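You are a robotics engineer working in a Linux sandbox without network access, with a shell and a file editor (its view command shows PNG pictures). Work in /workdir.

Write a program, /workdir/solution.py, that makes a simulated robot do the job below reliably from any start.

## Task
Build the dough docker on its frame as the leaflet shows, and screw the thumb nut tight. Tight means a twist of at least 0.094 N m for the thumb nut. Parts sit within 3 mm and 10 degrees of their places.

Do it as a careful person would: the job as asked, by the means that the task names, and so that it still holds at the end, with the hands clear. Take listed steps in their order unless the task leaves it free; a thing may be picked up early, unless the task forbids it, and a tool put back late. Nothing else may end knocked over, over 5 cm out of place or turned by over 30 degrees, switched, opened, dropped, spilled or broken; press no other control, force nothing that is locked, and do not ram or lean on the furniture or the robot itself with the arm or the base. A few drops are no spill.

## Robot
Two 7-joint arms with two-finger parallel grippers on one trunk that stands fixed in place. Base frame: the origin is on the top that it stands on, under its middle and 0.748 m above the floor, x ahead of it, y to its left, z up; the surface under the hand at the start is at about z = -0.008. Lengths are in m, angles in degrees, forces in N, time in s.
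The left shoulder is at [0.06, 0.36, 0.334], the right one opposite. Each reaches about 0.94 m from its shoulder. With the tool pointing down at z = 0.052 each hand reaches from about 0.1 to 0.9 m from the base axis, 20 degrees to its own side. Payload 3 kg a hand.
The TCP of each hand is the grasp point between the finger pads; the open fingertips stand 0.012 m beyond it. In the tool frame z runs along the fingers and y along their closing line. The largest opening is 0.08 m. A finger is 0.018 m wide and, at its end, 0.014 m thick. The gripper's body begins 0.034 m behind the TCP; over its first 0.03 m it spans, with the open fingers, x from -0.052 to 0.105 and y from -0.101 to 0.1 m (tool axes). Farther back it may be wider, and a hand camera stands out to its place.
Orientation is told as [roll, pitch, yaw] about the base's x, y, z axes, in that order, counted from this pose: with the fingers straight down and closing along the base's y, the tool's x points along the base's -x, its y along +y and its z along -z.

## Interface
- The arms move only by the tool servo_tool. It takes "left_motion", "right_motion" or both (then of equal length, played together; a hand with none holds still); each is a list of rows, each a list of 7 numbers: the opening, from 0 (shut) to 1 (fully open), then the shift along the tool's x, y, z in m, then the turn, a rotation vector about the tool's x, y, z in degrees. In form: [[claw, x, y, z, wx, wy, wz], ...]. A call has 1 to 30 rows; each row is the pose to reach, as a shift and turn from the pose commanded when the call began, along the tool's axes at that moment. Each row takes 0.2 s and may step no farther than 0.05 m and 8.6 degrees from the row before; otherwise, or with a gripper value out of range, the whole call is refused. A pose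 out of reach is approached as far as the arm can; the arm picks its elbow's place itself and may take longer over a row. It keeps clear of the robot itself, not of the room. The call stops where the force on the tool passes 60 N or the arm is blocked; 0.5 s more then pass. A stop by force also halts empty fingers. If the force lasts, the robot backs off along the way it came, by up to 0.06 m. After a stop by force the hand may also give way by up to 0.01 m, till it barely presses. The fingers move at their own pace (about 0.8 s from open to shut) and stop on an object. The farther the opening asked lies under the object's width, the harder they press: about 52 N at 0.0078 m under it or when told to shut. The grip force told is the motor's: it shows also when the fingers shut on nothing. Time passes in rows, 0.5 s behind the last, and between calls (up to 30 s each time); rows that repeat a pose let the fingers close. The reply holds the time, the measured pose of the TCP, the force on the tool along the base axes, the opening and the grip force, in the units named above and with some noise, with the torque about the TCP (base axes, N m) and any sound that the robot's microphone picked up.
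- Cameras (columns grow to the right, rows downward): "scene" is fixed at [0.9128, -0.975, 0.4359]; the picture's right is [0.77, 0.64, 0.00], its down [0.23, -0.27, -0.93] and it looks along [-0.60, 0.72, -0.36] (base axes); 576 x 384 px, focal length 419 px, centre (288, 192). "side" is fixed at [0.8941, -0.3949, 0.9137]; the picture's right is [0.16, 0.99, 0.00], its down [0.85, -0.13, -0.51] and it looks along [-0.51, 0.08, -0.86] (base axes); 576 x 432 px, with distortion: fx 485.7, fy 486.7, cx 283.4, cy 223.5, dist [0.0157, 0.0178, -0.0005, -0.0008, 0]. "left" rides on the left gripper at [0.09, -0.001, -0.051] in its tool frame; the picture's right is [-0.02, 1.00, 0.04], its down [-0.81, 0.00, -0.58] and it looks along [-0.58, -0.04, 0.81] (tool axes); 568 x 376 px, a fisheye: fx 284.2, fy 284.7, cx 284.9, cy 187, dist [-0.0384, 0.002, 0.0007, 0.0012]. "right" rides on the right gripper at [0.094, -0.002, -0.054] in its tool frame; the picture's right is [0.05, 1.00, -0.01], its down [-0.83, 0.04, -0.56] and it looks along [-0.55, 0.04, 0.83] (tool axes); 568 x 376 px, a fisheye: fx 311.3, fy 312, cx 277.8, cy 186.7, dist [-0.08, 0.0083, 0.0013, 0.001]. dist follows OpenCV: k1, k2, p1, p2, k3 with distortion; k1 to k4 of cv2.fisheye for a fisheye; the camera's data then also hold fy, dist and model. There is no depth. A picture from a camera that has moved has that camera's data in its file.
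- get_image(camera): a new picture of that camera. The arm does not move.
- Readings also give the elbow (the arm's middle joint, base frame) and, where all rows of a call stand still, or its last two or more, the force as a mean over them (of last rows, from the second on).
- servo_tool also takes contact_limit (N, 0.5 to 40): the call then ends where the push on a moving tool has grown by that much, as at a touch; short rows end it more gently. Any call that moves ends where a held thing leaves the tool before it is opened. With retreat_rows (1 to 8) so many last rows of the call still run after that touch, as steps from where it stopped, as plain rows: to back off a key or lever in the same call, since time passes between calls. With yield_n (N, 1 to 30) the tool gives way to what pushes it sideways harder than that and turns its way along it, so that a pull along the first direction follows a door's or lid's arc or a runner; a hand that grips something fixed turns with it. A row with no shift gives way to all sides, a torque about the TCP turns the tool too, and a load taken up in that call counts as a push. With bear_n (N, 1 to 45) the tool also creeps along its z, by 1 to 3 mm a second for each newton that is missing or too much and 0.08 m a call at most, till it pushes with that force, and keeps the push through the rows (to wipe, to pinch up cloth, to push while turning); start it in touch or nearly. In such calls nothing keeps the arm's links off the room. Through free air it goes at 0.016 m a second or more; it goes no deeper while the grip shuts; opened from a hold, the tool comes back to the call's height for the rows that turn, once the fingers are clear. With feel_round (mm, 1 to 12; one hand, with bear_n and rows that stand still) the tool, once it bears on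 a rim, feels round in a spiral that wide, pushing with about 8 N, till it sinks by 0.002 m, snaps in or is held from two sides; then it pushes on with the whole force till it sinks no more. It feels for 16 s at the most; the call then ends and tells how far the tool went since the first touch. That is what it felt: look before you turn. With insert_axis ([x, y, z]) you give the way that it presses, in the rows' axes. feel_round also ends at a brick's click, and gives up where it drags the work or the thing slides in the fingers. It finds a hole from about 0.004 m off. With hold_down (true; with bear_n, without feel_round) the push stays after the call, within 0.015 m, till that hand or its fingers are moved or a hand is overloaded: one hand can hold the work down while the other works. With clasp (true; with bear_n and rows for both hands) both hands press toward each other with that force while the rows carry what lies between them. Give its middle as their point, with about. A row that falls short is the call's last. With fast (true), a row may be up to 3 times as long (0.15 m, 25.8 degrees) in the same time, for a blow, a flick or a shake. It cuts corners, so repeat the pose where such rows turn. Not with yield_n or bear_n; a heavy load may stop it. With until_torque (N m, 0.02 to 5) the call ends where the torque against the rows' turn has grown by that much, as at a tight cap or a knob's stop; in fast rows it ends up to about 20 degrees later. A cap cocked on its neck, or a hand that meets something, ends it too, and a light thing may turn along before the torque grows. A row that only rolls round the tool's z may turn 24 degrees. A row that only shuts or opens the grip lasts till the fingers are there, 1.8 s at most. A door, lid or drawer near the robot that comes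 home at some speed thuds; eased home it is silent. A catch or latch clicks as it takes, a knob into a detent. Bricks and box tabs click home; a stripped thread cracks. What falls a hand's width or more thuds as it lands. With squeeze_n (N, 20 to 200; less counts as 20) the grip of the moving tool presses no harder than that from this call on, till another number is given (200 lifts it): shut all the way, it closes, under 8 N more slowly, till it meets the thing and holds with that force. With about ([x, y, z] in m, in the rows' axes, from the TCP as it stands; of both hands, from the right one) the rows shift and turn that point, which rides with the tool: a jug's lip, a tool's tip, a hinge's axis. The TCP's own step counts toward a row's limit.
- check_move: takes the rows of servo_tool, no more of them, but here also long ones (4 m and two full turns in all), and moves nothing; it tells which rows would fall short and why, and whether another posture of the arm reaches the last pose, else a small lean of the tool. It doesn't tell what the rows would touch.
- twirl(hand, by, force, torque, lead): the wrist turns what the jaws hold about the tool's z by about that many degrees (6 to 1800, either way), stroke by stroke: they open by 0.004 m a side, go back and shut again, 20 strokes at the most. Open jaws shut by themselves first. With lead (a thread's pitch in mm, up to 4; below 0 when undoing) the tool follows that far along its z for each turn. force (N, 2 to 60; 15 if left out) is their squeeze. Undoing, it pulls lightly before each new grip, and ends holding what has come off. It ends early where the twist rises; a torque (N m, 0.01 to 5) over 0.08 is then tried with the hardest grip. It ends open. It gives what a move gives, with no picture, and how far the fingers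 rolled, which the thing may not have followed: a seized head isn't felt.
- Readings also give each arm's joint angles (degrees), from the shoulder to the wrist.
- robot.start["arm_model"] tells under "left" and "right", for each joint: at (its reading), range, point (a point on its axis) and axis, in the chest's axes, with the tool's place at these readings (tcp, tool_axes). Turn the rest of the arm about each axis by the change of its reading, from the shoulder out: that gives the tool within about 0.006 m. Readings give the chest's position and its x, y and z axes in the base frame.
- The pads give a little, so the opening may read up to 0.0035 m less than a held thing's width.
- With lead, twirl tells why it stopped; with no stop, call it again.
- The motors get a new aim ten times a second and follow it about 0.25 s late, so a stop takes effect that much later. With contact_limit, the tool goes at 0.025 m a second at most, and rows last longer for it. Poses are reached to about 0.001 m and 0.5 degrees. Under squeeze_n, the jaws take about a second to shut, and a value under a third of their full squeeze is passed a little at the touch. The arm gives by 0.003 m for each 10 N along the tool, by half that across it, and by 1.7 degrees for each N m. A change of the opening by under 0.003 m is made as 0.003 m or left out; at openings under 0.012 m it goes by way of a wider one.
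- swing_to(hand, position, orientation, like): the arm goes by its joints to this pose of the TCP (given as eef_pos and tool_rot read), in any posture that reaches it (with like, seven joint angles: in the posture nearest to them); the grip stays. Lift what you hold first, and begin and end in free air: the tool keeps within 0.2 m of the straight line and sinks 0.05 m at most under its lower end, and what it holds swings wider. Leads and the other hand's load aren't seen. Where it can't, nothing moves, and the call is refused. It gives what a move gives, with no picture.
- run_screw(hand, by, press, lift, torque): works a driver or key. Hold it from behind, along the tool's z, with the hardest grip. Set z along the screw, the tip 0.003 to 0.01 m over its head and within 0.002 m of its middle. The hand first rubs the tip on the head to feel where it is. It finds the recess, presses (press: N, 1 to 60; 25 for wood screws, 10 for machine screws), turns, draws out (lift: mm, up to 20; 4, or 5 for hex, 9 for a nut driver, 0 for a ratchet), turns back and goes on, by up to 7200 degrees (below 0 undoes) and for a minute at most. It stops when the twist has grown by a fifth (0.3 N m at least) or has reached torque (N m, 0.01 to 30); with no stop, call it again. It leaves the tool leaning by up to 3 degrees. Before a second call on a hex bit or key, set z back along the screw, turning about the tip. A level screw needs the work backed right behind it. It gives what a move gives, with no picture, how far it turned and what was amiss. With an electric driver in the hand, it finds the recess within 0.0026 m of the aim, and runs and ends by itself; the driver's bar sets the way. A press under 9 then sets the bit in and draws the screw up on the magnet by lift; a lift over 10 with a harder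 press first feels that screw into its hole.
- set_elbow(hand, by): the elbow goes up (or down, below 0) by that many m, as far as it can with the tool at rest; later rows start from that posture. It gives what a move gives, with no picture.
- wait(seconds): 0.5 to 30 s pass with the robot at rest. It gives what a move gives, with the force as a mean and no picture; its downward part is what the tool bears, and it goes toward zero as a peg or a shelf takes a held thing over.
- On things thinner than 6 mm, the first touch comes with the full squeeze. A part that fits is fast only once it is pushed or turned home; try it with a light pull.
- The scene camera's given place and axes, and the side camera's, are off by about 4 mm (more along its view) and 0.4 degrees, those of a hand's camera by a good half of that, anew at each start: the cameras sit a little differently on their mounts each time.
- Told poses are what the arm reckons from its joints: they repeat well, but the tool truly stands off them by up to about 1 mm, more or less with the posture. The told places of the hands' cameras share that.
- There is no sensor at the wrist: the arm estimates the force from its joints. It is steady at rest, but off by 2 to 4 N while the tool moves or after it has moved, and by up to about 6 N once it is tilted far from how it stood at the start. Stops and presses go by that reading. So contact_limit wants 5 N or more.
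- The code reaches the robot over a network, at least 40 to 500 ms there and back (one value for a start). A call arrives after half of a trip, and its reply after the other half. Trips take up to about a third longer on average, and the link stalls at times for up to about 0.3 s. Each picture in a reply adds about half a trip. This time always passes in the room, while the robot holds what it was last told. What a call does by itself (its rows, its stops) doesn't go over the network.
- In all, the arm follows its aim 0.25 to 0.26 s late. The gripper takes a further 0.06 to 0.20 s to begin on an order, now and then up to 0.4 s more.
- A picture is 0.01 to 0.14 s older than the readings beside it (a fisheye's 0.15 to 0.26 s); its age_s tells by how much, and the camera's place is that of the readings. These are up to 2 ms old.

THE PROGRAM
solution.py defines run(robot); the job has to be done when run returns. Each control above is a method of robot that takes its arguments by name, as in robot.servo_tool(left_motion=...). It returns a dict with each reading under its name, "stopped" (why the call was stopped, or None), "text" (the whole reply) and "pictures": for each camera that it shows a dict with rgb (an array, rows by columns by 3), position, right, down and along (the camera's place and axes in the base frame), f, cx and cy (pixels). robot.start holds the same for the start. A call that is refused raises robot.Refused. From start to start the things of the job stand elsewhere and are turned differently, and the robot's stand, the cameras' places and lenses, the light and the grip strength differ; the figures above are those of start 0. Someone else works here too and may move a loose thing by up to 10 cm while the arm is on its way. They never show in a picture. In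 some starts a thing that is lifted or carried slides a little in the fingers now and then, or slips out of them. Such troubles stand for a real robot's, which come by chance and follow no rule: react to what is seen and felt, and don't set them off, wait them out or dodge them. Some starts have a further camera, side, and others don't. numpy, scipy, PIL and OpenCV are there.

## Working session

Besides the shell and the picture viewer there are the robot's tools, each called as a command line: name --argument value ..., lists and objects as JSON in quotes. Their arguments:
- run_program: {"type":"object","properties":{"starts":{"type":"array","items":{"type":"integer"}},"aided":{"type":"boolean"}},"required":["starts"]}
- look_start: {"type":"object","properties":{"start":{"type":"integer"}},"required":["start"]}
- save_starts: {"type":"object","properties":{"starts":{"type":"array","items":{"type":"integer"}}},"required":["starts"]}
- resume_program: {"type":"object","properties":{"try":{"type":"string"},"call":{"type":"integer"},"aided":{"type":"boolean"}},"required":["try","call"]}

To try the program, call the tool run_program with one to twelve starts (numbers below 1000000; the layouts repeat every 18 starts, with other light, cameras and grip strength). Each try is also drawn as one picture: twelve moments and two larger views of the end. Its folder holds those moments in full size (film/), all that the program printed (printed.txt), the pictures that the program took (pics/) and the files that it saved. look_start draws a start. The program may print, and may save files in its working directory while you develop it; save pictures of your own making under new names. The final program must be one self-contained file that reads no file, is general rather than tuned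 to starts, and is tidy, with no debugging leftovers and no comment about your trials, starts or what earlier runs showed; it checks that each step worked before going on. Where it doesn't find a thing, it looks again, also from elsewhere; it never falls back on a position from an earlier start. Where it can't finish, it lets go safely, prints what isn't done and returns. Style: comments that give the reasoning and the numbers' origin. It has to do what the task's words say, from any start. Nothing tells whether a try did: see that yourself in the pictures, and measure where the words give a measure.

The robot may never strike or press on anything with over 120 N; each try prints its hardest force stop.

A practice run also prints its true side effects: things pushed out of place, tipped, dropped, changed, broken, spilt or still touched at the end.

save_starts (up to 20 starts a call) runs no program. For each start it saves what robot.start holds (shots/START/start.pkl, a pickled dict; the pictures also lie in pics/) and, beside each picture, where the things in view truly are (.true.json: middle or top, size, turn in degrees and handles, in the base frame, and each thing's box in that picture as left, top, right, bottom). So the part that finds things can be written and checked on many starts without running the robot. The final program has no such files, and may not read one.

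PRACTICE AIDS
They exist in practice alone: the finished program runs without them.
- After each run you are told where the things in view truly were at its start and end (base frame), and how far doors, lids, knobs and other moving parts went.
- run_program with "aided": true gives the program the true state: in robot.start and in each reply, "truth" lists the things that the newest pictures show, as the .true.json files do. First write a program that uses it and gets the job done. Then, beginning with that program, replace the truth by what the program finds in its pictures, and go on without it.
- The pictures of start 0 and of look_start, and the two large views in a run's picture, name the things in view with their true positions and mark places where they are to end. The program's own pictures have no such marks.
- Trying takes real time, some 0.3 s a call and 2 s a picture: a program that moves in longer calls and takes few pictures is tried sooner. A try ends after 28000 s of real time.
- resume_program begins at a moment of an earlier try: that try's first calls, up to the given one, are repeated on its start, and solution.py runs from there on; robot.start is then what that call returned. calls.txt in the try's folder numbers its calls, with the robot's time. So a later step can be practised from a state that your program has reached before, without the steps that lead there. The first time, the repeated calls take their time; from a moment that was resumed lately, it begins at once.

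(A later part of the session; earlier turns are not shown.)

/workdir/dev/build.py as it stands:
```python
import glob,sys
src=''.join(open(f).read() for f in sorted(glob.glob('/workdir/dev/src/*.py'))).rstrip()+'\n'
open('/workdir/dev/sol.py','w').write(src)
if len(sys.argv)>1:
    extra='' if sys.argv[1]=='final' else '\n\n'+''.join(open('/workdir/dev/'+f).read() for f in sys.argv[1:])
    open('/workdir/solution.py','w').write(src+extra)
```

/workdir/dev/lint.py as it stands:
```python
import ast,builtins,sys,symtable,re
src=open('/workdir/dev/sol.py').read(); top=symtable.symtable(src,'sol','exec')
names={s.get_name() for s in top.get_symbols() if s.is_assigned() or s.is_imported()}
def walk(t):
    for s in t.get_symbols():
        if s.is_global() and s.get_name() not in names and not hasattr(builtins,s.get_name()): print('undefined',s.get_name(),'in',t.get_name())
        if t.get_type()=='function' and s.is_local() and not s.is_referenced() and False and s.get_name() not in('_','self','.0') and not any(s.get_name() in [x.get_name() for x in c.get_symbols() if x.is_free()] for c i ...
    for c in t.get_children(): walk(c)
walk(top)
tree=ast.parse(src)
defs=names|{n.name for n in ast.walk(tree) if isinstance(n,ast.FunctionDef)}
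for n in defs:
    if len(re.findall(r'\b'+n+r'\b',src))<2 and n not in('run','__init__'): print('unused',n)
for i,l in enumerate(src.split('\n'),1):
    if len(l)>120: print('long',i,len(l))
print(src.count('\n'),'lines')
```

```bash
cd /workdir/dev; cat src/80_job.py
```

```text
# ---------------------------------------------------------------------------
# The job
# ---------------------------------------------------------------------------

SQUEEZE = 30        # N: holds any of these light parts, and is kind to the spikes
TOUCH = 6           # N: just over what the force reading wanders by while the arm moves
LEAD = 1.25         # mm: the pitch of an 8 mm thread
TWIST = 0.3         # N m: the 0.094 asked for, and 0.2 for what the arm's estimate may be off by
# A bore's chamfer takes the axle from 2 mm off. After misses, the aim is varied by this much in turn.
AIMS = 0.0015 * np.array([(0, 0, 0), (0, 0, 0), (1, 0, 0), (-1, 0, 0), (0, 1, 0), (0, -1, 0)])


@dataclass
class Hold:
    """A part in a hand."""
    arm: Arm
    kind: Kind
    foot: np.ndarray    # the middle of its foot, in the tool frame
    pitch: float        # the hand's lean for setting it down
    source: tuple       # the part as it lay, and the grip that took it
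    askew: bool = False         # whether it has to be set down and taken anew to sit true in the fingers
    seen: np.ndarray = None     # where the camera saw its middle when it was picked up


class Builder:
    def __init__(self, robot):
        self.robot = robot
        self.arms = [Arm(robot, side) for side in ("left", "right")]
        self.room = Room([arm.shoulder for arm in self.arms])
        self.overview = []      # the survey's pictures
        self.held = None
        self.active = None      # the arm that moved last
        self.knocks = self.misses = 0

    # Getting about

    def go(self, arm, *poses, **options):
        """A move through free air. If the arm meets something, it backs off the way it came."""
        trail = steps_between([arm.pose, arm.pose, *poses], 0.02, 8.0)
        if arm.move(*poses, **options):
            return
        if self.held and not self.still_held():
            raise Retry(f"the {self.held.kind.name} slipped out of the fingers")
        if arm.stopped:
            self.knocks += "contact_limit" not in options
            arm.move(trail[max(np.linalg.norm(trail[:, :3] - arm.tcp, axis=1).argmin() - 2, 0)])
        if self.knocks > 2:
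            raise GiveUp("the arms keep meeting something that the cameras do not show")
        raise Retry(f"the {arm.side} hand did not get through")

    def follow(self, arm, way):
        """Go along a route, in stretches short enough to keep the elbow in its place."""
        if len(way) > 1:
            # Each corner is named twice, since the arm lags its aim and would cut it.
            steps = steps_between([arm.pose, *np.repeat(way[:-1], 2, axis=0)], 0.044, 7.9)
            for stretch in np.array_split(steps, -(-len(steps) // (7 if arm.by_wall else 13))):
                self.go(arm, *stretch)
                if abs(arm.pose[4]) < 1 and arm.pose[2] > self.room.table_z + CARRY - 0.01:
                    arm.straighten()
        self.go(arm, way[-1])

    def park(self, arm):
        """Draw an arm up and in, and turn it as far from the other as the wall allows."""
        wall, facing = self.room.wall
        for turn in range(60, -91, -15):
            place = at_height(arm.shoulder + 0.3 * heading(np.sign(arm.shoulder[1]) * turn), 0.62)
            if (place - wall) @ heading(facing) < 0.25:
                continue
            for way in islice(routes(self.room, arm, pose_at(place, arm.easy_yaw(place))), 3):
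                if arm.can_follow(way):
                    self.follow(arm, way)
                    arm.parked = True
                    return
        raise Retry(f"the {arm.side} arm could not make room")

    def travel(self, arm, goal, then=(), wanted=None):
        """Take a hand to a pose, if there is a way there and on through the poses in `then`."""
        for way in islice(routes(self.room, arm, goal, wanted), 3):
            for other in self.arms:
                if other is not arm and not other.parked:
                    self.park(other)
            if arm.can_follow([*way, *then]):
                arm.parked, self.active = False, arm
                self.follow(arm, way)
                return True
        return False

    def axle_yaw(self, arm):
        """The yaw at which an arm works at the axle, or None if that is out of its reach.
        A disc held between two spikes then has one spike along the handle, as in the leaflet."""
        frame = self.room.frame
        if not 0.27 < level_distance(frame.foot, arm.shoulder) < 0.74:
            return None
        middle = arm.easy_yaw(frame.foot)
        return middle + wrap(frame.yaw + 15 - middle, 30)

    # Looking

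    def look_round(self, arm, reach):
        """Pictures to all sides. Nothing is known of the room yet, so the hand only turns on
        the spot. If it begins far out it may be near a wall, but the way in along its own arm
        is free; the nearer in it comes the higher it goes, so that the arm is not folded up."""
        shots = [arm.picture()]
        place = arm.within(arm.tcp, 0.0, reach)
        place[2] = 0.79 - level_distance(place, arm.shoulder)
        arm.move(pose_at(place, arm.pose[3]))
        for turn in np.sign(arm.unwound) * np.array([-120, -40, 40, 120]):
            if not arm.move(pose_at(place, arm.easy_yaw(place) + turn)) and arm.stopped:
                break
            arm.straighten()
            shots.append(arm.picture())
        arm.offset = camera_offset(shots[::-1])
        arm.parked = False
        return [hand_view(*shot, FULL_OPENING, arm.offset) for shot in shots]

    def survey(self, reach):
        """Find the frame, the leaflet, the wall and the parts."""
        room = self.room
        views = [View(self.robot.get_image(camera=name)["pictures"][name])
                 for name in ("scene", "side") if name in self.robot.start["pictures"]]
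        for arm in self.arms:
            views += self.look_round(arm, reach)
        self.overview += views
        room.frame = find_frame(self.overview, room.table_z)
        room.leaflet = find_leaflet(self.overview, room.table_z)
        room.wall = find_wall(self.overview, room.table_z, room.leaflet)
        self.arms.sort(key=lambda arm: level_distance(arm.shoulder, room.frame.foot))
        for arm in self.arms:
            arm.by_wall = (arm.shoulder - room.wall[0]) @ heading(room.wall[1]) < 0.5
        self.study_frame()
        room.note_parts(self.overview)
        self.feel_table()

    def study_frame(self):
        """Pass over the frame with the nearer hand and measure it."""
        room, frame = self.room, self.room.frame
        arm = self.arms[0]
        views = []
        middle = arm.easy_yaw(frame.foot + 0.1 * heading(frame.yaw))
        for along in (0.21, 0.09, -0.02):
            place = frame.foot + along * heading(frame.yaw) + CARRY * UP
            if self.travel(arm, pose_at(place, middle + wrap(frame.yaw + 90 - middle, 180))):
                views.append(arm.look())
        self.overview += views
        fit = measure_frame(views, frame) if len(views) > 1 else None
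        if fit is None or fit.share < 0.25:
            raise Retry("the frame's outline was not seen")
        room.frame = Frame(fit.place, bearing(fit.axes[:, 0]), fit.scale, fit.place + fit.scale * AXLE_TOP * UP)
        room.table_z = fit.place[2]

    def feel_table(self):
        """Touch the table till two spots agree on its height, so that later the fingertips can stop
        just short of it. An arm feels gently only half stretched and with its hand upright."""
        arm, heights = self.arms[0], []
        spots = self.free_spots(arm)
        for spot in spots[np.argsort(np.abs(level_distance(spots, arm.shoulder) - 0.53) // 0.1, kind="stable")]:
            for grip in islice(self.plain_grips(arm, Part(SPACER, spot), 0), 1):
                arm.opening = grip.opening
                if not self.travel(arm, hover_over(grip.pose), [grip.pose]):
                    continue
                if arm.move(raised(grip.pose, 0.006), step=0.005, contact_limit=TOUCH + 2):
                    if not arm.move(raised(grip.pose, -0.008), step=0.0007, contact_limit=TOUCH):
                        heights.append(arm.tcp[2] - FINGERTIP)
                self.go(arm, hover_over(grip.pose))
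            if len(heights) > 1 and np.ptp(heights[-2:]) < 0.0008:
                return self.room.set_table(np.mean(heights[-2:]))
        raise Retry("the table was not felt where it was seen")

    def lookouts(self):
        """Spots to look at, from the last hand outward, with the hand's turn for each.
        Every round looks from another side, since the stand may hide a part."""
        room, frame = self.room, self.room.frame
        here = at_height(self.active.tcp, room.table_z)
        spots = placed(lattice(0.09 + span(0.5, 0.25), span(0.5, 0.25), [0]), frame.foot, frame.yaw)
        spots = spots[wood_share(self.overview, room.table_z, spots, 0.1) > 0.2]
        for turn in (0, 110, -110):
            for spot in [here, *spots[np.argsort(level_distance(spots, here))]]:
                yield spot, turn

    def look_at(self, spot, turn):
        """Look for parts about this spot. The camera's view is wide, so the arm need not strain."""
        for arm in self.arms:
            yaw = arm.easy_yaw(spot) + turn
            place = arm.within(spot + (CARRY + 0.03) * UP - 0.08 * heading(yaw), 0.36, 0.72)
            if level_distance(spot, arm.shoulder) < 0.9 and self.travel(arm, pose_at(place, yaw)):
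                self.room.note_parts([arm.look()])
                return

    # Picking up and setting down

    def reach(self, part):
        """Bring a hand over a part, and give the grip that it is to take."""
        def handicap(arm, pitch):
            """It costs to set the part down again, to use the far arm and to change arms."""
            detour = 7 * bool(pitch or part.tilt or self.axle_yaw(arm) is None) + 12 * (arm is not self.arms[0])
            return (5 if part.laid else 1) * detour + 4 * (arm is not self.active)

        choices = [(cost + handicap(arm, pitch), grip) for arm in self.arms for pitch in LEANS
                   for cost, grip in grip_choices(self.room, arm, part, pitch)]
        # With each attempt the hand may use a little more of the margins: it feels its way down.
        for grip in islice(best_grips(self.room, part, choices, -0.0005 * (1 + part.attempts)), 40):
            grip.arm.opening = grip.opening
            if self.travel(grip.arm, hover_over(grip.pose), [grip.pose], part):
                return grip
            part.tried.append(grip)
        raise Retry(f"no hand can get at the {part.kind.name}")

    def lower_hand(self, arm, grip):
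        """Lower the hand along its fingers to a grip, feeling its way. Gives how far short it ends."""
        if arm.move(shifted(grip, [0, 0, -0.012]), step=0.005, contact_limit=TOUCH + 2):
            arm.resync()
            arm.move(grip, step=0.002, contact_limit=TOUCH + 2)
        return np.linalg.norm(arm.tcp - grip[:3])

    def settle_over(self, part):
        """Reach for a part till it is seen to lie where the grip has it: it may be moved while
        the hand is on its way. Gives the grip."""
        room, kind = self.room, part.kind
        for _ in range(5):
            grip = self.reach(part)
            planned = replace(part)
            view = grip.arm.look()
            room.note_parts([view])
            if part not in room.loose:
                raise Retry(f"the {kind.name} is no longer where it was")
            fit = measure_part(view, part, room.frame.scale)
            if fit.share < 0.35:
                part.tilt, part.turn = 0, None
                break
            part.place = at_height(fit.place + fit.scale * kind.height / 2 * fit.axes[:, 2], room.table_z)
            part.tilt, part.sure = 90 * round(slope(fit.axes) / 90), True
            part.turn = bearing(fit.axes[:, 1]) - 90 if kind is DISC or part.tilt else None
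            if part.lies_like(planned):
                grip.pose[:3] += part.place - planned.place
                return grip
        part.tried.append(grip)
        raise Retry(f"the {kind.name} was not seen clearly")

    def pick(self, part):
        kind = part.kind
        part.attempts += 1
        grip = self.settle_over(part)
        part.tried.append(grip)
        arm, pose = grip.arm, grip.pose
        if self.lower_hand(arm, pose) > 0.002:
            arm.move(hover_over(pose), step=0.02)
            raise Retry(f"the fingers did not get down beside the {kind.name}")
        arm.set_fingers(0.0, squeeze_n=SQUEEZE)
        foot = (part.place - arm.tcp) @ arm.tool * [1, 0, 1]      # the pads have centred it
        self.held = Hold(arm, kind, foot, laying_lean(part, pose[4]), (part, grip))
        if not self.still_held():
            self.let_go()
            arm.move(hover_over(pose), step=0.02)
            raise Retry(f"the fingers did not close on the {kind.name}")
        self.held.askew = self.held.pitch != 0 or not self.sits_right(arm.look())
        self.room.loose.remove(part)
        self.go(arm, hover_over(pose), step=0.02)

    def still_held(self):
        """Whether the fingers stand at the part's width. The pads give by up to 3.5 mm, a leaning
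        pad may sink in between a disc's spikes, and a tilted part may be held by its faces."""
        kind, arm, scale = self.held.kind, self.held.arm, self.room.frame.scale
        least = kind.height if self.held.source[0].tilt else 2 * kind.face if self.held.pitch else kind.gripped
        return ("left the tool" not in (arm.stopped or "")
                and scale * least - 0.004 < arm.width < 2 * scale * kind.radius + 0.002)

    def sits_right(self, view):
        """Whether the part in the upright hand shows where it should. From this flat angle the
        camera tells a place only to 3 mm, but a change since the first look to a millimetre."""
        held = self.held
        fit = measure_held(view, held.kind, held.foot, self.room.frame.scale)
        middle = (fit.place + held.kind.height / 2 * fit.axes[:, 2] - view.tcp) @ view.tool
        if held.seen is None:
            held.seen = middle
        return (fit.share > 0.25 and slope(fit.axes) < 8
                and abs(middle[0] - held.foot[0]) < 0.003 and abs(middle[0] - held.seen[0]) < 0.0012)

    def let_go(self):
        self.held.arm.set_fingers(opening_for(self.held.kind))
        self.held = None

    def free_spots(self, arm):
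        """Places on the open table in easy reach of this arm and of the one at the axle, nearest first."""
        room, frame = self.room, self.room.frame
        spots = placed(lattice(0.09 + span(0.45, 0.03), span(0.36, 0.03), [0]), frame.foot, frame.yaw)
        for user, farthest in ((self.arms[0], 0.7), (arm, 0.76)):
            reach = level_distance(spots, user.shoulder)
            spots = spots[(reach > 0.35) & (reach < farthest)]
        centres, radii = room.obstacles(arm)
        spots = spots[(cdist(spots[:, :2], centres[:, :2]) > radii + 0.045).all(1)]
        spots = spots[wood_share(self.overview, room.table_z, spots, 0.055) > 0.75]
        return spots[np.argsort(level_distance(spots, arm.tcp))]

    def plain_grips(self, arm, part, pitch):
        """Grips on a part's middle that have room to spare."""
        choices = [(cost, grip) for cost, grip in grip_choices(self.room, arm, part, pitch)
                   if level_distance(grip.pose, part.place) < 0.001]
        return best_grips(self.room, part, choices, ROOMY)

    def resting_places(self):
        """The held part as it might lie, each time with the grip for setting it down there: best
        where an upright hand can take it to the axle, at worst where it came from."""
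        held = self.held
        for wanted in (3, 0):       # upright grips to choose from, since a disc's spikes rule out some
            for spot in self.free_spots(held.arm)[:60]:
                part = Part(held.kind, spot, laid=True)
                if len(list(islice(self.plain_grips(self.arms[0], part, 0), wanted))) == wanted:
                    for grip in islice(self.plain_grips(held.arm, part, held.pitch), 2):
                        yield part, grip
        yield held.source

    def set_down(self):
        """Put the held part on the table. Gives it as a loose part."""
        room, held, arm = self.room, self.held, self.held.arm
        early = 0.006       # a part that has slid touches sooner
        for part, grip in self.resting_places():
            if not self.travel(arm, hover_over(grip.pose), [grip.pose]):
                continue
            if self.lower_hand(arm, raised(grip.pose, 0.001)) < early:
                part.place = at_height(arm.tcp + arm.tool @ held.foot, room.table_z)
                self.let_go()
                room.loose.append(part)
            self.go(arm, hover_over(grip.pose))
            if self.held is None:
                return part
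            early = min(early + 0.012, 0.03)    # either something lies there, or the part hangs lower still
        raise Retry("there is no room to set a part down")

    # Building

    def look_at_tip(self, arm):
        """Two pictures of the axle's tip. From 45 mm up and 35 mm to either side, the camera
        sees it past a held part."""
        over = pose_at(self.room.frame.tip + 0.045 * UP, self.axle_yaw(arm))
        first, second = sorted((shifted(over, [0, side * 0.035, 0]) for side in (-1, 1)),
                               key=lambda pose: level_distance(pose, arm.pose))
        if not self.travel(arm, first, [second]):
            raise Retry(f"the {arm.side} hand has no way to the axle")
        views = [arm.look()]
        self.go(arm, second)
        return views + [arm.look()]

    def locate_tip(self, views):
        """Bring the place of the axle's tip up to date with such pictures."""
        room, frame = self.room, self.room.frame
        bare = frame.tip[2] - room.stack_top()
        # Close over a grey disc the grey tip hardly shows; but then that disc tells where it is.
        by_disc = bare < 0.025 and room.stacked[-1] is DISC
        if by_disc:
            fit = measure_stacked(views, DISC, frame, room.stack_top() - frame.scale * DISC.height)
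        else:
            fit = measure_tip(views, frame, bare)
        if fit.share < 0.3:
            raise Retry("the axle's tip was not seen")
        if not by_disc:
            frame.heights.append(fit.place[2])
        frame.tip = at_height(fit.place, np.median(frame.heights))

    def line_up(self):
        """Bring the held part just over the axle. Gives the pose at which its foot meets the tip."""
        frame, held, arm = self.room.frame, self.held, self.held.arm
        views = self.look_at_tip(arm)
        # One camera cannot tell a part that slid down from one that slid sideways.
        held.askew = not self.sits_right(views[1])
        if held.askew:
            raise Retry(f"the {held.kind.name} has slid in the fingers")
        self.locate_tip(views)
        meeting = shifted(pose_at(frame.tip, arm.pose[3]), arm.trim + AIMS[self.misses] - held.foot)
        self.approach(arm, raised(meeting, 0.006))
        return meeting

    def approach(self, arm, pose):
        """Across and then down to a pose. Each move takes out the errors of the one before."""
        self.go(arm, pose_at(at_height(pose, arm.pose[2]), pose[3]), step=0.02)
        arm.resync()
        self.go(arm, pose, step=0.005, contact_limit=TOUCH + 2)
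        arm.resync()

    def missed(self, arm, meeting):
        """Back off from the axle after a part has landed on its tip. That may have nudged either."""
        self.misses = (self.misses + 1) % len(AIMS)
        self.held.askew = self.misses % 2 == 1
        self.go(arm, pose_at(at_height(arm.pose, meeting[2] + 0.03), arm.pose[3]), step=0.005)
        raise Retry(f"the {self.held.kind.name} did not go onto the axle")

    def thread(self):
        """Put the held part on the axle, as far down as the palm allows, and let it slide home."""
        room, kind, arm = self.room, self.held.kind, self.held.arm
        meeting = self.line_up()
        entered = raised(meeting, -0.006)
        if not arm.move(raised(meeting, 0.005), entered, step=0.0012, contact_limit=TOUCH):
            # If the tip is in the bore's chamfer already, a firmer push centres the two.
            if arm.tcp[2] > meeting[2] - 0.001 or not arm.move(entered, step=0.001, contact_limit=2 * TOUCH):
                self.missed(arm, meeting)
        arm.trim, self.misses = arm.trim + AIMS[self.misses], 0
        depth = min(0.038, room.frame.tip[2] - room.stack_top() - 0.001)
        arm.move(raised(meeting, -depth), step=0.004, contact_limit=TOUCH)
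        self.let_go()
        self.go(arm, raised(meeting, 0.03), step=0.02)
        if not self.note_stacked(arm, kind):
            raise Retry(f"the {kind.name} was not seen on the stack")

    def note_stacked(self, arm, kind):
        """Whether a part of this kind now lies on top of the stack; if so, count it."""
        room = self.room
        if measure_stacked([arm.look()], kind, room.frame, room.stack_top()).share < 0.4:
            if measure_stacked(self.look_at_tip(arm), kind, room.frame, room.stack_top()).share < 0.35:
                return False
        room.stacked.append(kind)
        return True

    def start_nut(self):
        """Set the held nut on the thread and give it its first turns."""
        arm = self.held.arm
        meeting = self.line_up()
        arm.move(raised(meeting, 0.005), raised(meeting, -0.008), step=0.001, contact_limit=TOUCH)
        # Turned under a light push, it finds the middle: its mouth then lies 2 to 4 mm over the tip.
        arm.move(pose_at(arm.pose, arm.pose[3] - 40), bear_n=TOUCH + 2)
        arm.resync()
        if not (self.still_held() and 0.0015 < meeting[2] - arm.tcp[2] < 0.007):
            # Should the thread have caught after all, the nut would lift the frame out of its stand.
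            arm.move(pose_at(arm.pose, arm.pose[3] + 150))
            self.missed(arm, meeting)
        self.held, self.room.nut_on = None, True
        self.turn_nut(arm)

    def turn_nut(self, arm):
        """Turn the nut on by a few turns and lift the hand off it. True if it took the full twist."""
        reply = arm.note(self.robot.twirl(hand=arm.side, by=1800, force=20, torque=TWIST, lead=LEAD))
        arm.resync()
        arm.opening = opening_for(NUT)
        over = at_height(arm.tcp, self.room.frame.tip[2] + 0.045)
        self.go(arm, pose_at(over, arm.pose[3]), step=0.02)
        self.go(arm, pose_at(over, self.axle_yaw(arm)))
        return "torque asked for" in (reply["stopped"] or "")

    def tighten(self):
        """Turn the nut till it has taken the full twist twice running and is seen at the thread's end."""
        arm, frame = self.active, self.room.frame
        twists = 0
        for _ in range(8):
            views = self.look_at_tip(arm)
            nut = measure_nut(views, frame)
            if nut.share < 0.3:
                self.room.nut_on = measure_tip(views, frame, THREAD_LENGTH).share < 0.3
                raise Retry("the thumb nut was not seen on the axle")
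            frame.tip = at_height(nut.place, frame.tip[2])
            if twists > 1 and frame.tip[2] - nut.place[2] > 0.7 * THREAD_LENGTH:
                self.room.stacked.append(NUT)
                return
            grip = grip_pose(nut.place, arm.pose[3], 0.0)
            self.approach(arm, grip)
            if level_distance(nut.place, frame.foot) > 0.003:
                # Turning has walked the frame along the slot in its stand: draw it back by the nut.
                arm.set_fingers(0.0, squeeze_n=SQUEEZE)
                grip[:2] = frame.foot[:2]
            arm.move(grip, step=0.001, contact_limit=TOUCH)
            twists = twists + 1 if self.turn_nut(arm) else 0
        raise GiveUp("the thumb nut did not come tight")

    def choose(self, kind, lookouts):
        """The part to pick up next. Those beside the axle go first: the stack would shut them in."""
        room = self.room
        while not any(part.kind is kind and part.attempts < (8 if part.sure else 3) for part in room.loose):
            if (lookout := next(lookouts, None)) is None:
                break
            self.look_at(*lookout)
        parts = [part for part in room.loose if part.kind is kind and part.attempts < 8
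                 or part.attempts < 3 and level_distance(part.place, room.frame.foot) < 0.07]
        if not parts:
            raise GiveUp(f"no {kind.name} was found that a hand can pick up")
        return min(parts, key=lambda part: (part.attempts, level_distance(part.place, room.frame.foot)))

    def note_lost(self):
        """The held part has slipped out. Over the axle it may have dropped into its place;
        else it is looked for on the table when it is needed."""
        arm, kind = self.held.arm, self.held.kind
        self.let_go()
        if level_distance(arm.tcp, self.room.frame.tip) > 0.03 or self.axle_yaw(arm) is None:
            return
        if kind is NUT:
            self.room.nut_on = True
        else:
            self.note_stacked(arm, kind)

    def add(self, kind):
        """One step of the leaflet."""
        room = self.room
        count = len(room.stacked)
        ready = None        # a part that was just set down to be taken anew
        lookouts = self.lookouts()
        for _ in range(40):
            try:
                if room.nut_on:
                    self.tighten()
                elif self.held is None:
                    self.pick(ready if ready in room.loose and ready.kind is kind else self.choose(kind, lookouts))
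                    lookouts = self.lookouts()
                elif not self.still_held():
                    self.note_lost()
                elif self.held.kind is not kind or self.held.askew or self.axle_yaw(self.held.arm) is None:
                    ready = self.set_down()
                elif kind is NUT:
                    self.start_nut()
                else:
                    self.thread()
            except (Retry, self.robot.Refused) as why:
                print(f"Trying again: {why}.")
                ready = None
            if len(room.stacked) > count:
                return
        raise GiveUp(f"the next {kind.name} could not be fitted")

    def build(self):
        for reach in (0.38, 0.33, 0.28):
            try:
                self.survey(reach)
                break
            except (Retry, self.robot.Refused) as why:
                print(f"Looking again: {why}.")
        else:
            raise GiveUp("the kit was not found")
        for kind in STACK + [NUT]:
            self.add(kind)

    def stand_back(self):
        """Put down whatever is still in a hand, and take the hand clear of the work."""
        for _ in range(3):
            with suppress(Retry, GiveUp, self.robot.Refused):
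                if self.held and self.still_held():
                    self.set_down()
                elif self.held:
                    self.let_go()
                if self.active:
                    self.park(self.active)
                return
        print("Not done: " + ("a part is still in the hand." if self.held else "the hand is not clear of the work."))


def run(robot):
    builder = Builder(robot)
    try:
        builder.build()
        print("All parts are on the axle, and the thumb nut is tight.")
    except GiveUp as why:
        missing = (STACK + [NUT])[len(builder.room.stacked):]
        print(f"Not done: {why}. Still to be fitted: {', '.join(kind.name for kind in missing)}.")
    builder.stand_back()
```

run_program --starts '[305,307,309]' --aided true

```text
start 305: the program crashed; ended at 252 s after 137 calls; force stops 0; side effects: pricker spacer is still touched; picture: runs/038_start305/film.png
truly, at the start (base frame, m): end bush middle [0.595, -0.143, -0.002], turned 83.0 degrees; spiked disc middle [0.217, 0.017, 0.0], turned -38.0 degrees; spacer middle [0.44, -0.44, -0.001], turned -106.0 degrees; spiked disc middle [0.351, -0.105, 0.0], turned 17.0 degrees; spacer middle [0.646, -0.39, -0.001], turned 107.0 degrees; spiked disc middle [0.146, -0.106, 0.0], turned 116.0 degrees; spacer middle [0.427, -0.138, -0.001], turned 108.0 degrees; spiked disc middle [0.462, -0.055, 0.0], turned 149.0 degrees; spacer middle [0.473, -0.401, -0.001], turned 38.0 degrees; spiked disc middle [0.317, -0.26, 0.0], turned -135.0 degrees; spacer middle [0.707, -0.296, -0.001], turned -99.0 degrees; spiked disc middle [0.194, -0.349, 0.0], turned -124.0 degrees; end bush middle [0.558, -0.324, -0.002], turned -132.0 degrees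; thumb nut middle [0.563, -0.195, 0.005], turned -3.0 degrees; leaflet middle [0.664, 0.037, 0.119], turned -48.0 degrees; docker frame middle [0.463, -0.223, 0.09], turned -39.0 degrees
truly, at the end (base frame, m): end bush middle [0.736, -0.389, 0.005], turned 156.0 degrees; spiked disc middle [0.217, 0.017, 0.0], turned -38.0 degrees; spacer middle [0.44, -0.44, -0.001], turned -106.0 degrees; spiked disc middle [0.351, -0.105, 0.0], turned 17.0 degrees; spacer middle [0.727, -0.469, 0.035], turned 105.0 degrees; spiked disc middle [0.146, -0.106, 0.0], turned 116.0 degrees; spacer middle [0.427, -0.138, -0.001], turned 108.0 degrees; spiked disc middle [0.462, -0.055, 0.0], turned 149.0 degrees; spacer middle [0.473, -0.401, -0.001], turned 38.0 degrees; spiked disc middle [0.317, -0.26, 0.0], turned -135.0 degrees; spacer middle [0.707, -0.296, -0.001], turned -99.0 degrees; spiked disc middle [0.194, -0.349, 0.0], turned -124.0 degrees; end bush middle [0.607, -0.467, 0.005], turned 123.0 degrees; thumb nut middle [0.563, -0.195, 0.005], turned -3.0 degrees; docker frame middle [0.463, -0.223, 0.09], turned -39.0 degrees
end bush 90; end bush 90; Traceback (most recent call last):
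  File "<frozen runpy>", line 203, in _run_module_as_main
  File "<frozen runpy>", line 88, in _run_code
  File "solution.py", line 1900, in run
    try: _run(Spy(robot))
         ~~~~^^^^^^^^^^^^
  File "solution.py", line 1769, in run
    builder.build()
    ~~~~~~~~~~~~~^^
  File "solution.py", line 1924, in build
    g = grip_pose(spot, yaw, 43); s.lower_hand(arm, g); arm.set_fingers(0, squeeze_n=30); s.go(arm, hover_over(g))
                                                                                          ~~~~^^^^^^^^^^^^^^^^^^^^
  File "solution.py", line 1275, in go
    raise Retry(f"the {arm.side} hand did not get through")
<run_path>.Retry: the right hand did not get through

start 307: the program ran to its end; ended at 728 s after 443 calls; force stops 0; side effects: none; picture: runs/038_start307/film.png
truly, at the start (base frame, m): end bush middle [0.175, 0.117, 0.002], turned -107.0 degrees; spiked disc middle [0.725, 0.427, 0.003], turned -64.0 degrees; spacer middle [0.313, 0.014, 0.003], turned -180.0 degrees; spiked disc middle [0.519, 0.343, 0.003], turned 88.0 degrees; spacer middle [0.103, 0.168, 0.003], turned 31.0 degrees; spiked disc middle [0.531, 0.244, 0.003], turned -141.0 degrees; spacer middle [0.246, -0.014, 0.003], turned 170.0 degrees; spiked disc middle [0.661, 0.165, 0.003], turned 172.0 degrees; spacer middle [0.293, 0.332, 0.003], turned -70.0 degrees; spiked disc middle [0.466, 0.457, 0.003], turned -84.0 degrees; spacer middle [0.248, 0.248, 0.003], turned -169.0 degrees; spiked disc middle [0.316, 0.253, 0.003], turned -135.0 degrees; end bush middle [0.446, 0.07, 0.002], turned -150.0 degrees; thumb nut middle [0.579, 0.321, 0.008], turned -76.0 degrees; leaflet middle [0.525, -0.121, 0.13], turned -150.0 degrees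; docker frame middle [0.337, 0.117, 0.091], turned -141.0 degrees
truly, at the end (base frame, m): end bush middle [0.412, 0.177, 0.035], turned -83.0 degrees; spiked disc middle [0.725, 0.427, 0.003], turned -64.0 degrees; spacer middle [0.412, 0.177, 0.044], turned -48.0 degrees; spiked disc middle [0.519, 0.343, 0.003], turned 88.0 degrees; spacer middle [0.103, 0.168, 0.003], turned 31.0 degrees; spiked disc middle [0.531, 0.244, 0.003], turned -141.0 degrees; spacer middle [0.412, 0.176, 0.062], turned -180.0 degrees; spiked disc middle [0.661, 0.165, 0.003], turned 172.0 degrees; spacer middle [0.293, 0.332, 0.003], turned -70.0 degrees; spiked disc middle [0.466, 0.457, 0.003], turned -84.0 degrees; spacer middle [0.248, 0.248, 0.003], turned -169.0 degrees; spiked disc middle [0.316, 0.253, 0.003], turned -135.0 degrees; end bush middle [0.412, 0.176, 0.053], turned -10.0 degrees; thumb nut middle [0.579, 0.321, 0.008], turned -76.0 degrees
end bush 90; end bush 90; spacer 90; spacer 90; All parts are on the axle, and the thumb nut is tight.

start 309: the program ran to its end; ended at 788 s after 415 calls; force stops 0; side effects: none; picture: runs/038_start309/film.png
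truly, at the start (base frame, m): end bush middle [0.218, 0.135, -0.001], turned 149.0 degrees; spiked disc middle [0.645, 0.457, 0.0], turned -118.0 degrees; spacer middle [0.367, 0.244, 0.0], turned -59.0 degrees; spiked disc middle [0.683, 0.282, 0.0], turned 159.0 degrees; spacer middle [0.373, 0.058, 0.0], turned 126.0 degrees; spiked disc middle [0.54, 0.26, 0.0], turned -165.0 degrees; spacer middle [0.408, 0.103, 0.0], turned 130.0 degrees; spiked disc middle [0.58, 0.178, 0.0], turned -57.0 degrees; spacer middle [0.299, 0.224, 0.0], turned -132.0 degrees; spiked disc middle [0.333, 0.323, 0.0], turned -47.0 degrees; spacer middle [0.109, 0.135, 0.0], turned -137.0 degrees; spiked disc middle [0.431, 0.426, 0.0], turned -50.0 degrees; end bush middle [0.275, 0.01, -0.001], turned 23.0 degrees; thumb nut middle [0.182, 0.186, 0.006], turned 114.0 degrees; leaflet middle [0.61, -0.101, 0.118], turned -141.0 degrees; docker frame middle [0.362, 0.139, 0.088], turned -138.0 degrees
truly, at the end (base frame, m): end bush middle [0.434, 0.202, 0.032], turned 173.0 degrees; spiked disc middle [0.645, 0.457, 0.0], turned -118.0 degrees; spacer middle [0.367, 0.244, 0.0], turned -59.0 degrees; spiked disc middle [0.683, 0.282, 0.0], turned 159.0 degrees; spacer middle [0.434, 0.202, 0.059], turned 99.0 degrees; spiked disc middle [0.54, 0.26, 0.0], turned -165.0 degrees; spacer middle [0.434, 0.202, 0.041], turned 101.0 degrees; spiked disc middle [0.58, 0.178, 0.0], turned -57.0 degrees; spacer middle [0.299, 0.224, 0.0], turned -132.0 degrees; spiked disc middle [0.333, 0.323, 0.0], turned -47.0 degrees; spacer middle [0.109, 0.135, 0.0], turned -137.0 degrees; spiked disc middle [0.431, 0.426, 0.0], turned -50.0 degrees; end bush middle [0.434, 0.202, 0.05], turned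 -124.0 degrees; thumb nut middle [0.182, 0.186, 0.006], turned 114.0 degrees
end bush 90; end bush 90; spacer 90; spacer 90; All parts are on the axle, and the thumb nut is tight.
```

```bash
cd /workdir/runs; for s in 307 309; do echo == $s; awk '/ADD 0/{p=1} p' 038_start$s/log.txt | grep -E "ADD|reach|PRINT|TILT|SHORT|REFUSED|gone|new" | cut -c1-170; done
```

```text
== 307
[210 374] ADD 0 end bush
[215 380]   new spacer [510.  519.7] err 5
[219 384]   new end bush [588.  424.6] err 6
[223 391] reach end bush left [588.  424.6  11.2] [-35.4   0. ] aside 0 spare 15.0
[224 391]   new spacer [740.2 285.2] err 2
[224 391] part [584.7 432.4   8.1] k 1.000 share 0.43 end bush true-fit [ -0.7  -3.4 -15.1] tilt 90 TILT 90 -103
[226 394] reach end bush left [580.9 429.2  12.2] [-12.9  -7. ] aside 0 spare 15.0
[227 394]   new end bush [674.8 268.5] err 2
[227 394] part [584.  432.5   8.7] k 1.000 share 0.75 end bush true-fit [ -0.   -3.5 -15.7] tilt 90 TILT 90 -101
[239 417] reach end bush left [576.1 438.6  11.2] [-5.4  0. ] aside 0 spare 15.0
[240 417]   new end bush [693.3 252.6] err 25
[240 417] part [580.4 433.9   8.9] k 1.000 share 0.80 end bush true-fit [  1.6   4.1 -14.9] tilt 90 TILT 90 84
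[244 425] reach end bush left [580.8 437.8  13.8] [-95.8 -25. ] aside 0 spare 15.0
[245 425]   new end bush [579.1 413.4] err 25
[245 425] part [581.8 435.2   9.1] k 1.000 share 0.65 end bush true-fit [  0.2   2.8 -15.1] tilt 90 TILT 90 -269
[247 428] reach end bush left [581.8 439.1  13.8] [-89.3 -25. ] aside 0 spare 7.5
[248 428] part [581.7 434.7   8.8] k 1.000 share 0.65 end bush true-fit [  0.3   3.3 -14.8] tilt 90 TILT 90 87
[260 449] reach end bush left [579.8 491.1  11.2] [-50.4   0. ] aside 0 spare 15.0
[263 452] reach end bush left [587.2 481.2  11.2] [-50.4   0. ] aside 0 spare 15.0
[264 452]   gone end bush [581.6 411.4]
[284 483] ADD 1 spacer
[287 488] reach spacer left [740.2 285.2  11.2] [-65.4   0. ] aside 0 spare 10.6
[288 488]   gone end bush [693.3 252.6]
[288 488] part [736.9 282.3   6.8] k 1.000 share 0.88 spacer true-fit [  2.1   4.7 -11.8] tilt 90 TILT 90 69
[290 492] reach spacer left [740.8 292.5  13.8] [-111.  -25.] aside 0 spare 15.0
[291 492]   new spacer [732.6 269.4] err 19
[291 492] part [737.8 283.4   7.8] k 1.000 share 0.88 spacer true-fit [  1.2   3.6 -12.8] tilt 90 TILT 90 73
[303 514] reach spacer left [754.4 344.6  11.2] [-140.4    0. ] aside 0 spare 15.0
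[306 516] reach spacer left [748.2 338.4  11.2] [-140.4    0. ] aside 0 spare 15.0
[307 516]   gone spacer [732.6 269.4]
[327 547] ADD 2 end bush
[330 553] reach end bush left [664.1 260.9  11.2] [-65.4   0. ] aside 0 spare 15.0
[331 553] part [675.1 265.7   7.9] k 1.000 share 0.83 end bush true-fit [ -0.1   4.3 -13.9] tilt 90 TILT 90 -264
[335 560] reach end bush left [671.7 269.3  12.2] [ 5.9 -7. ] aside 0 spare 15.0
[336 560] part [674.  265.5   9.3] k 1.000 share 0.82 end bush true-fit [  1.    4.5 -15.3] tilt 90 TILT 90 -264
[348 583] reach end bush left [646.2 266.8  11.2] [-35.4   0. ] aside 0 spare 15.0
[349 583] part [649.  259.5   7.9] k 1.000 share 0.83 end bush true-fit [  2.    3.5 -14.9] tilt 90 TILT 90 55
[353 591] reach end bush left [651.2 262.7  13.8] [-124.7  -25. ] aside 0 spare 15.0
[354 591]   new end bush [636.8 241.8] err 25
[354 591] part [648.9 260.8   8.9] k 1.000 share 0.64 end bush true-fit [  2.1   2.2 -15.9] tilt 90 TILT 90 48
[366 614] reach end bush left [651.3 316.7  11.2] [-65.4   0. ] aside 0 spare 12.7
[369 617] reach end bush left [655.9 301.9  11.2] [-65.4   0. ] aside 0 spare 15.0
[370 617]   gone end bush [636.8 241.8]
[387 644] ADD 3 spacer
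[391 652] reach spacer left [504.7 522.9  11.2] [-65.4   0. ] aside 0 spare 14.8
[392 652] part [509.  519.4   7. ] k 1.000 share 0.89 spacer true-fit [ -3.    3.6 -12. ] tilt 90 TILT 90 -228
[394 654] reach spacer left [501.6 527.5  13.8] [-47.6 -25. ] aside 0 spare 15.0
[395 654] part [507.8 520.3   7.7] k 1.000 share 0.94 spacer true-fit [ -1.8   2.7 -12.7] tilt 90 TILT 90 -228
[397 657] reach spacer left [500.4 528.4  13.8] [-47.7 -25. ] aside 0 spare 15.0
[398 657]   new spacer [518.1 510.4] err 17
[398 657] part [508.2 520.3   7.7] k 1.000 share 0.92 spacer true-fit [ -2.2   2.7 -12.7] tilt 90 TILT 90 -227
[413 685] reach spacer left [454.2 529.3  11.2] [-20.4   0. ] aside 0 spare 10.2
[414 685]   gone spacer [518.1 510.4]
[416 688] reach spacer left [461.5 532.1  11.2] [-20.4   0. ] aside 0 spare 10.3
[438 719] PRINT All parts are on the axle, and the thumb nut is tight.
== 309
[188 387] ADD 0 end bush
[193 393]   new spacer [472.  511.8] err 2
[193 393]   new end bush [538.  441.8] err 3
[199 404] reach end bush left [538.  441.8   8.6] [12.1  0. ] aside 0 spare 15.0
[200 404]   new end bush [601.7 377.2] err 5
[200 404] part [537.3 441.    5.5] k 0.994 share 0.65 end bush true-fit [ -1.3   3.  -13.5] tilt 90 TILT 90 -246
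[202 408] reach end bush left [533.  443.3   9.6] [24. -7.] aside 0 spare 15.0
[203 408] part [533.8 448.    6.2] k 0.994 share 0.55 end bush true-fit [  2.2  -4.  -14.2] tilt 90 TILT 90 -65
[215 433] reach end bush left [522.7 450.6   8.6] [12.1  0. ] aside 0 spare 15.0
[216 433] part [529.1 448.1   5.6] k 0.994 share 0.64 end bush true-fit [ -1.1   3.9 -15.6] tilt 90 TILT 90 -259
[220 443] reach end bush left [528.4 451.9  11.2] [-78.8 -25. ] aside 0 spare 15.0
[221 443] part [529.5 450.    6.3] k 0.994 share 0.78 end bush true-fit [ -1.5   2.  -16.3] tilt 90 TILT 90 -256
[223 446] reach end bush left [528.5 453.8  11.2] [-75.9 -25. ] aside 0 spare 15.0
[224 446] part [529.2 449.6   6.3] k 0.994 share 0.77 end bush true-fit [ -1.2   2.4 -16.3] tilt 90 TILT 90 -257
[236 471] reach end bush left [526.4 508.4   8.6] [-62.9   0. ] aside 0 spare 11.2
[237 471]   new end bush [607.6 361.8] err 21
[239 474] reach end bush left [532.2 497.5   8.6] [-62.9   0. ] aside 0 spare 15.0
[258 508] ADD 1 spacer
[262 516] reach spacer left [470.9 511.1   8.6] [-62.9   0. ] aside 0 spare 15.0
[263 516] part [474.1 509.5   4.4] k 0.994 share 0.89 spacer true-fit [ -3.1   3.5 -12.4] tilt 90 TILT 90 -233
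[265 520] reach spacer left [467.6 518.2  11.2] [-53.2 -25. ] aside 0 spare 15.0
[266 520] part [473.  510.8   5.1] k 0.994 share 0.96 spacer true-fit [ -2.    2.2 -13.1] tilt 90 TILT 90 -236
[268 523] reach spacer left [466.9 519.9  11.2] [-56.2 -25. ] aside 0 spare 15.0
[269 523] part [473.  510.6   4.8] k 0.994 share 0.96 spacer true-fit [ -2.    2.4 -12.8] tilt 90 TILT 90 -236
[281 548] reach spacer left [442.4 551.2   8.6] [-47.9   0. ] aside 0 spare 15.0
[284 552] reach spacer left [447.6 546.3   8.6] [-47.9   0. ] aside 0 spare 15.0
[304 586] ADD 2 end bush
[307 593] reach end bush left [606.9 363.1   8.6] [-62.9   0. ] aside 0 spare 10.9
[308 593]   new spacer [768.1 321.9] err 11
[308 593] PRINT Trying again: the end bush was not seen clearly.
[310 596] reach end bush left [600.1 377.9   8.6] [-62.9   0. ] aside 0 spare 6.9
[311 596] part [601.  378.5   5.7] k 0.994 share 0.82 end bush true-fit [ -3.    1.5 -10.7] tilt 90 TILT 90 -226
[315 605] reach end bush left [608.1 375.5   9.6] [-135.5   -7. ] aside 11 spare 9.2
[316 605]   gone end bush [606.9 363.1]
[316 605] part [595.6 385.5   6.1] k 0.994 share 0.40 end bush true-fit [  2.4  -5.5 -11.1] tilt 90 TILT 90 -55
[328 632] reach end bush left [609.5 373.1   8.6] [-77.9   0. ] aside 0 spare 15.0
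[329 632] part [606.7 366.6   5.4] k 0.994 share 0.61 end bush true-fit [  3.3   0.4 -15.4] tilt 90 TILT 90 10
[333 642] reach end bush left [610.5 367.3  11.2] [-169.7  -25. ] aside 0 spare 15.0
[334 642] part [608.1 366.3   6.5] k 0.994 share 0.70 end bush true-fit [  1.9   0.7 -16.5] tilt 90 TILT 90 12
[348 672] reach end bush left [630.9 398.9   8.6] [-77.9   0. ] aside 0 spare 15.0
[351 676] reach end bush left [626.9 387.5   8.6] [-77.9   0. ] aside 0 spare 15.0
[369 706] ADD 3 spacer
[372 713] reach spacer left [760.6 325.8   8.6] [-62.9   0. ] aside 0 spare 15.0
[373 713] part [759.9 322.2   4.4] k 0.994 share 0.82 spacer true-fit [ -1.9   4.8 -12.4] tilt 90 TILT 90 -253
[375 716] reach spacer left [756.7 332.6  11.2] [-73. -25.] aside 0 spare 15.0
[376 716] part [759.6 323.5   5.1] k 0.994 share 0.94 spacer true-fit [ -1.6   3.5 -13.1] tilt 90 TILT 90 -253
[388 742] reach spacer left [733.  368.7   8.6] [-62.9   0. ] aside 0 spare 15.0
[391 745] reach spacer left [737.1 359.8   8.6] [-62.9   0. ] aside 0 spare 15.0
[410 778] PRINT All parts are on the axle, and the thumb nut is tight.
```

```bash
cd /workdir/dev; python3 build.py final; python3 lint.py; cp -r src src_bak9; wc -l ../solution.py; grep -nE "truth|pickle|open\(|log\(" ../solution.py | head; sed -n 1,60p ../solution.py
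```

```text
1774 lines
1774 ../solution.py
326:    log = np.log(view.rgb + np.float32(10))
"""Build the dough docker on its frame, and screw the thumb nut tight.

1. Both hands look round. Colours give the rough places of the frame, the leaflet, the wall and the
   loose parts; outlines fitted to close pictures, and a touch of the table, give the exact ones.
2. Part by part, in the leaflet's order: pick it up, see how it sits in the fingers and where the
   axle's tip is, feel it onto the axle, let it slide home and see that it lies on the stack.
   A part that the hand cannot take upright, or that has slid in the fingers, is first set down
   in the open and taken anew. One that has slipped out is looked for.
3. The nut is started under a light push and turned till it takes the twist.

Lengths are in m, angles in degrees and forces in N. Places are in the base frame unless told otherwise.
"""
import heapq
import time
from contextlib import suppress
from dataclasses import dataclass, field, replace
from functools import cache, partial
from itertools import islice

import cv2
import numpy as np
from scipy import ndimage
from scipy.spatial.distance import cdist
from scipy.spatial.transform import Rotation

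UP = np.array([0.0, 0.0, 1.0])
TOOL_DOWN = np.diag([-1.0, 1.0, -1.0])      # the tool's axes at roll = pitch = yaw = 0


class GiveUp(Exception):
    """The job cannot be finished; the text says why."""


class Retry(Exception):
    """A step did not work and is to be tried afresh; the text says what was amiss."""


# ---------------------------------------------------------------------------
# Geometry
# ---------------------------------------------------------------------------

def wrap(angle, period=360.0):
    """The angle, brought as near to zero as whole periods allow."""
    return (angle + period / 2) % period - period / 2


def heading(angle):
    """Level unit vector(s) at this angle from the base's x."""
    a = np.radians(angle)
    return np.stack([np.cos(a), np.sin(a), np.zeros_like(a)], -1)


def bearing(v):
    return np.degrees(np.arctan2(v[..., 1], v[..., 0]))


def level_distance(a, b):
    return np.linalg.norm(np.asarray(a)[..., :2] - np.asarray(b)[..., :2], axis=-1)
```

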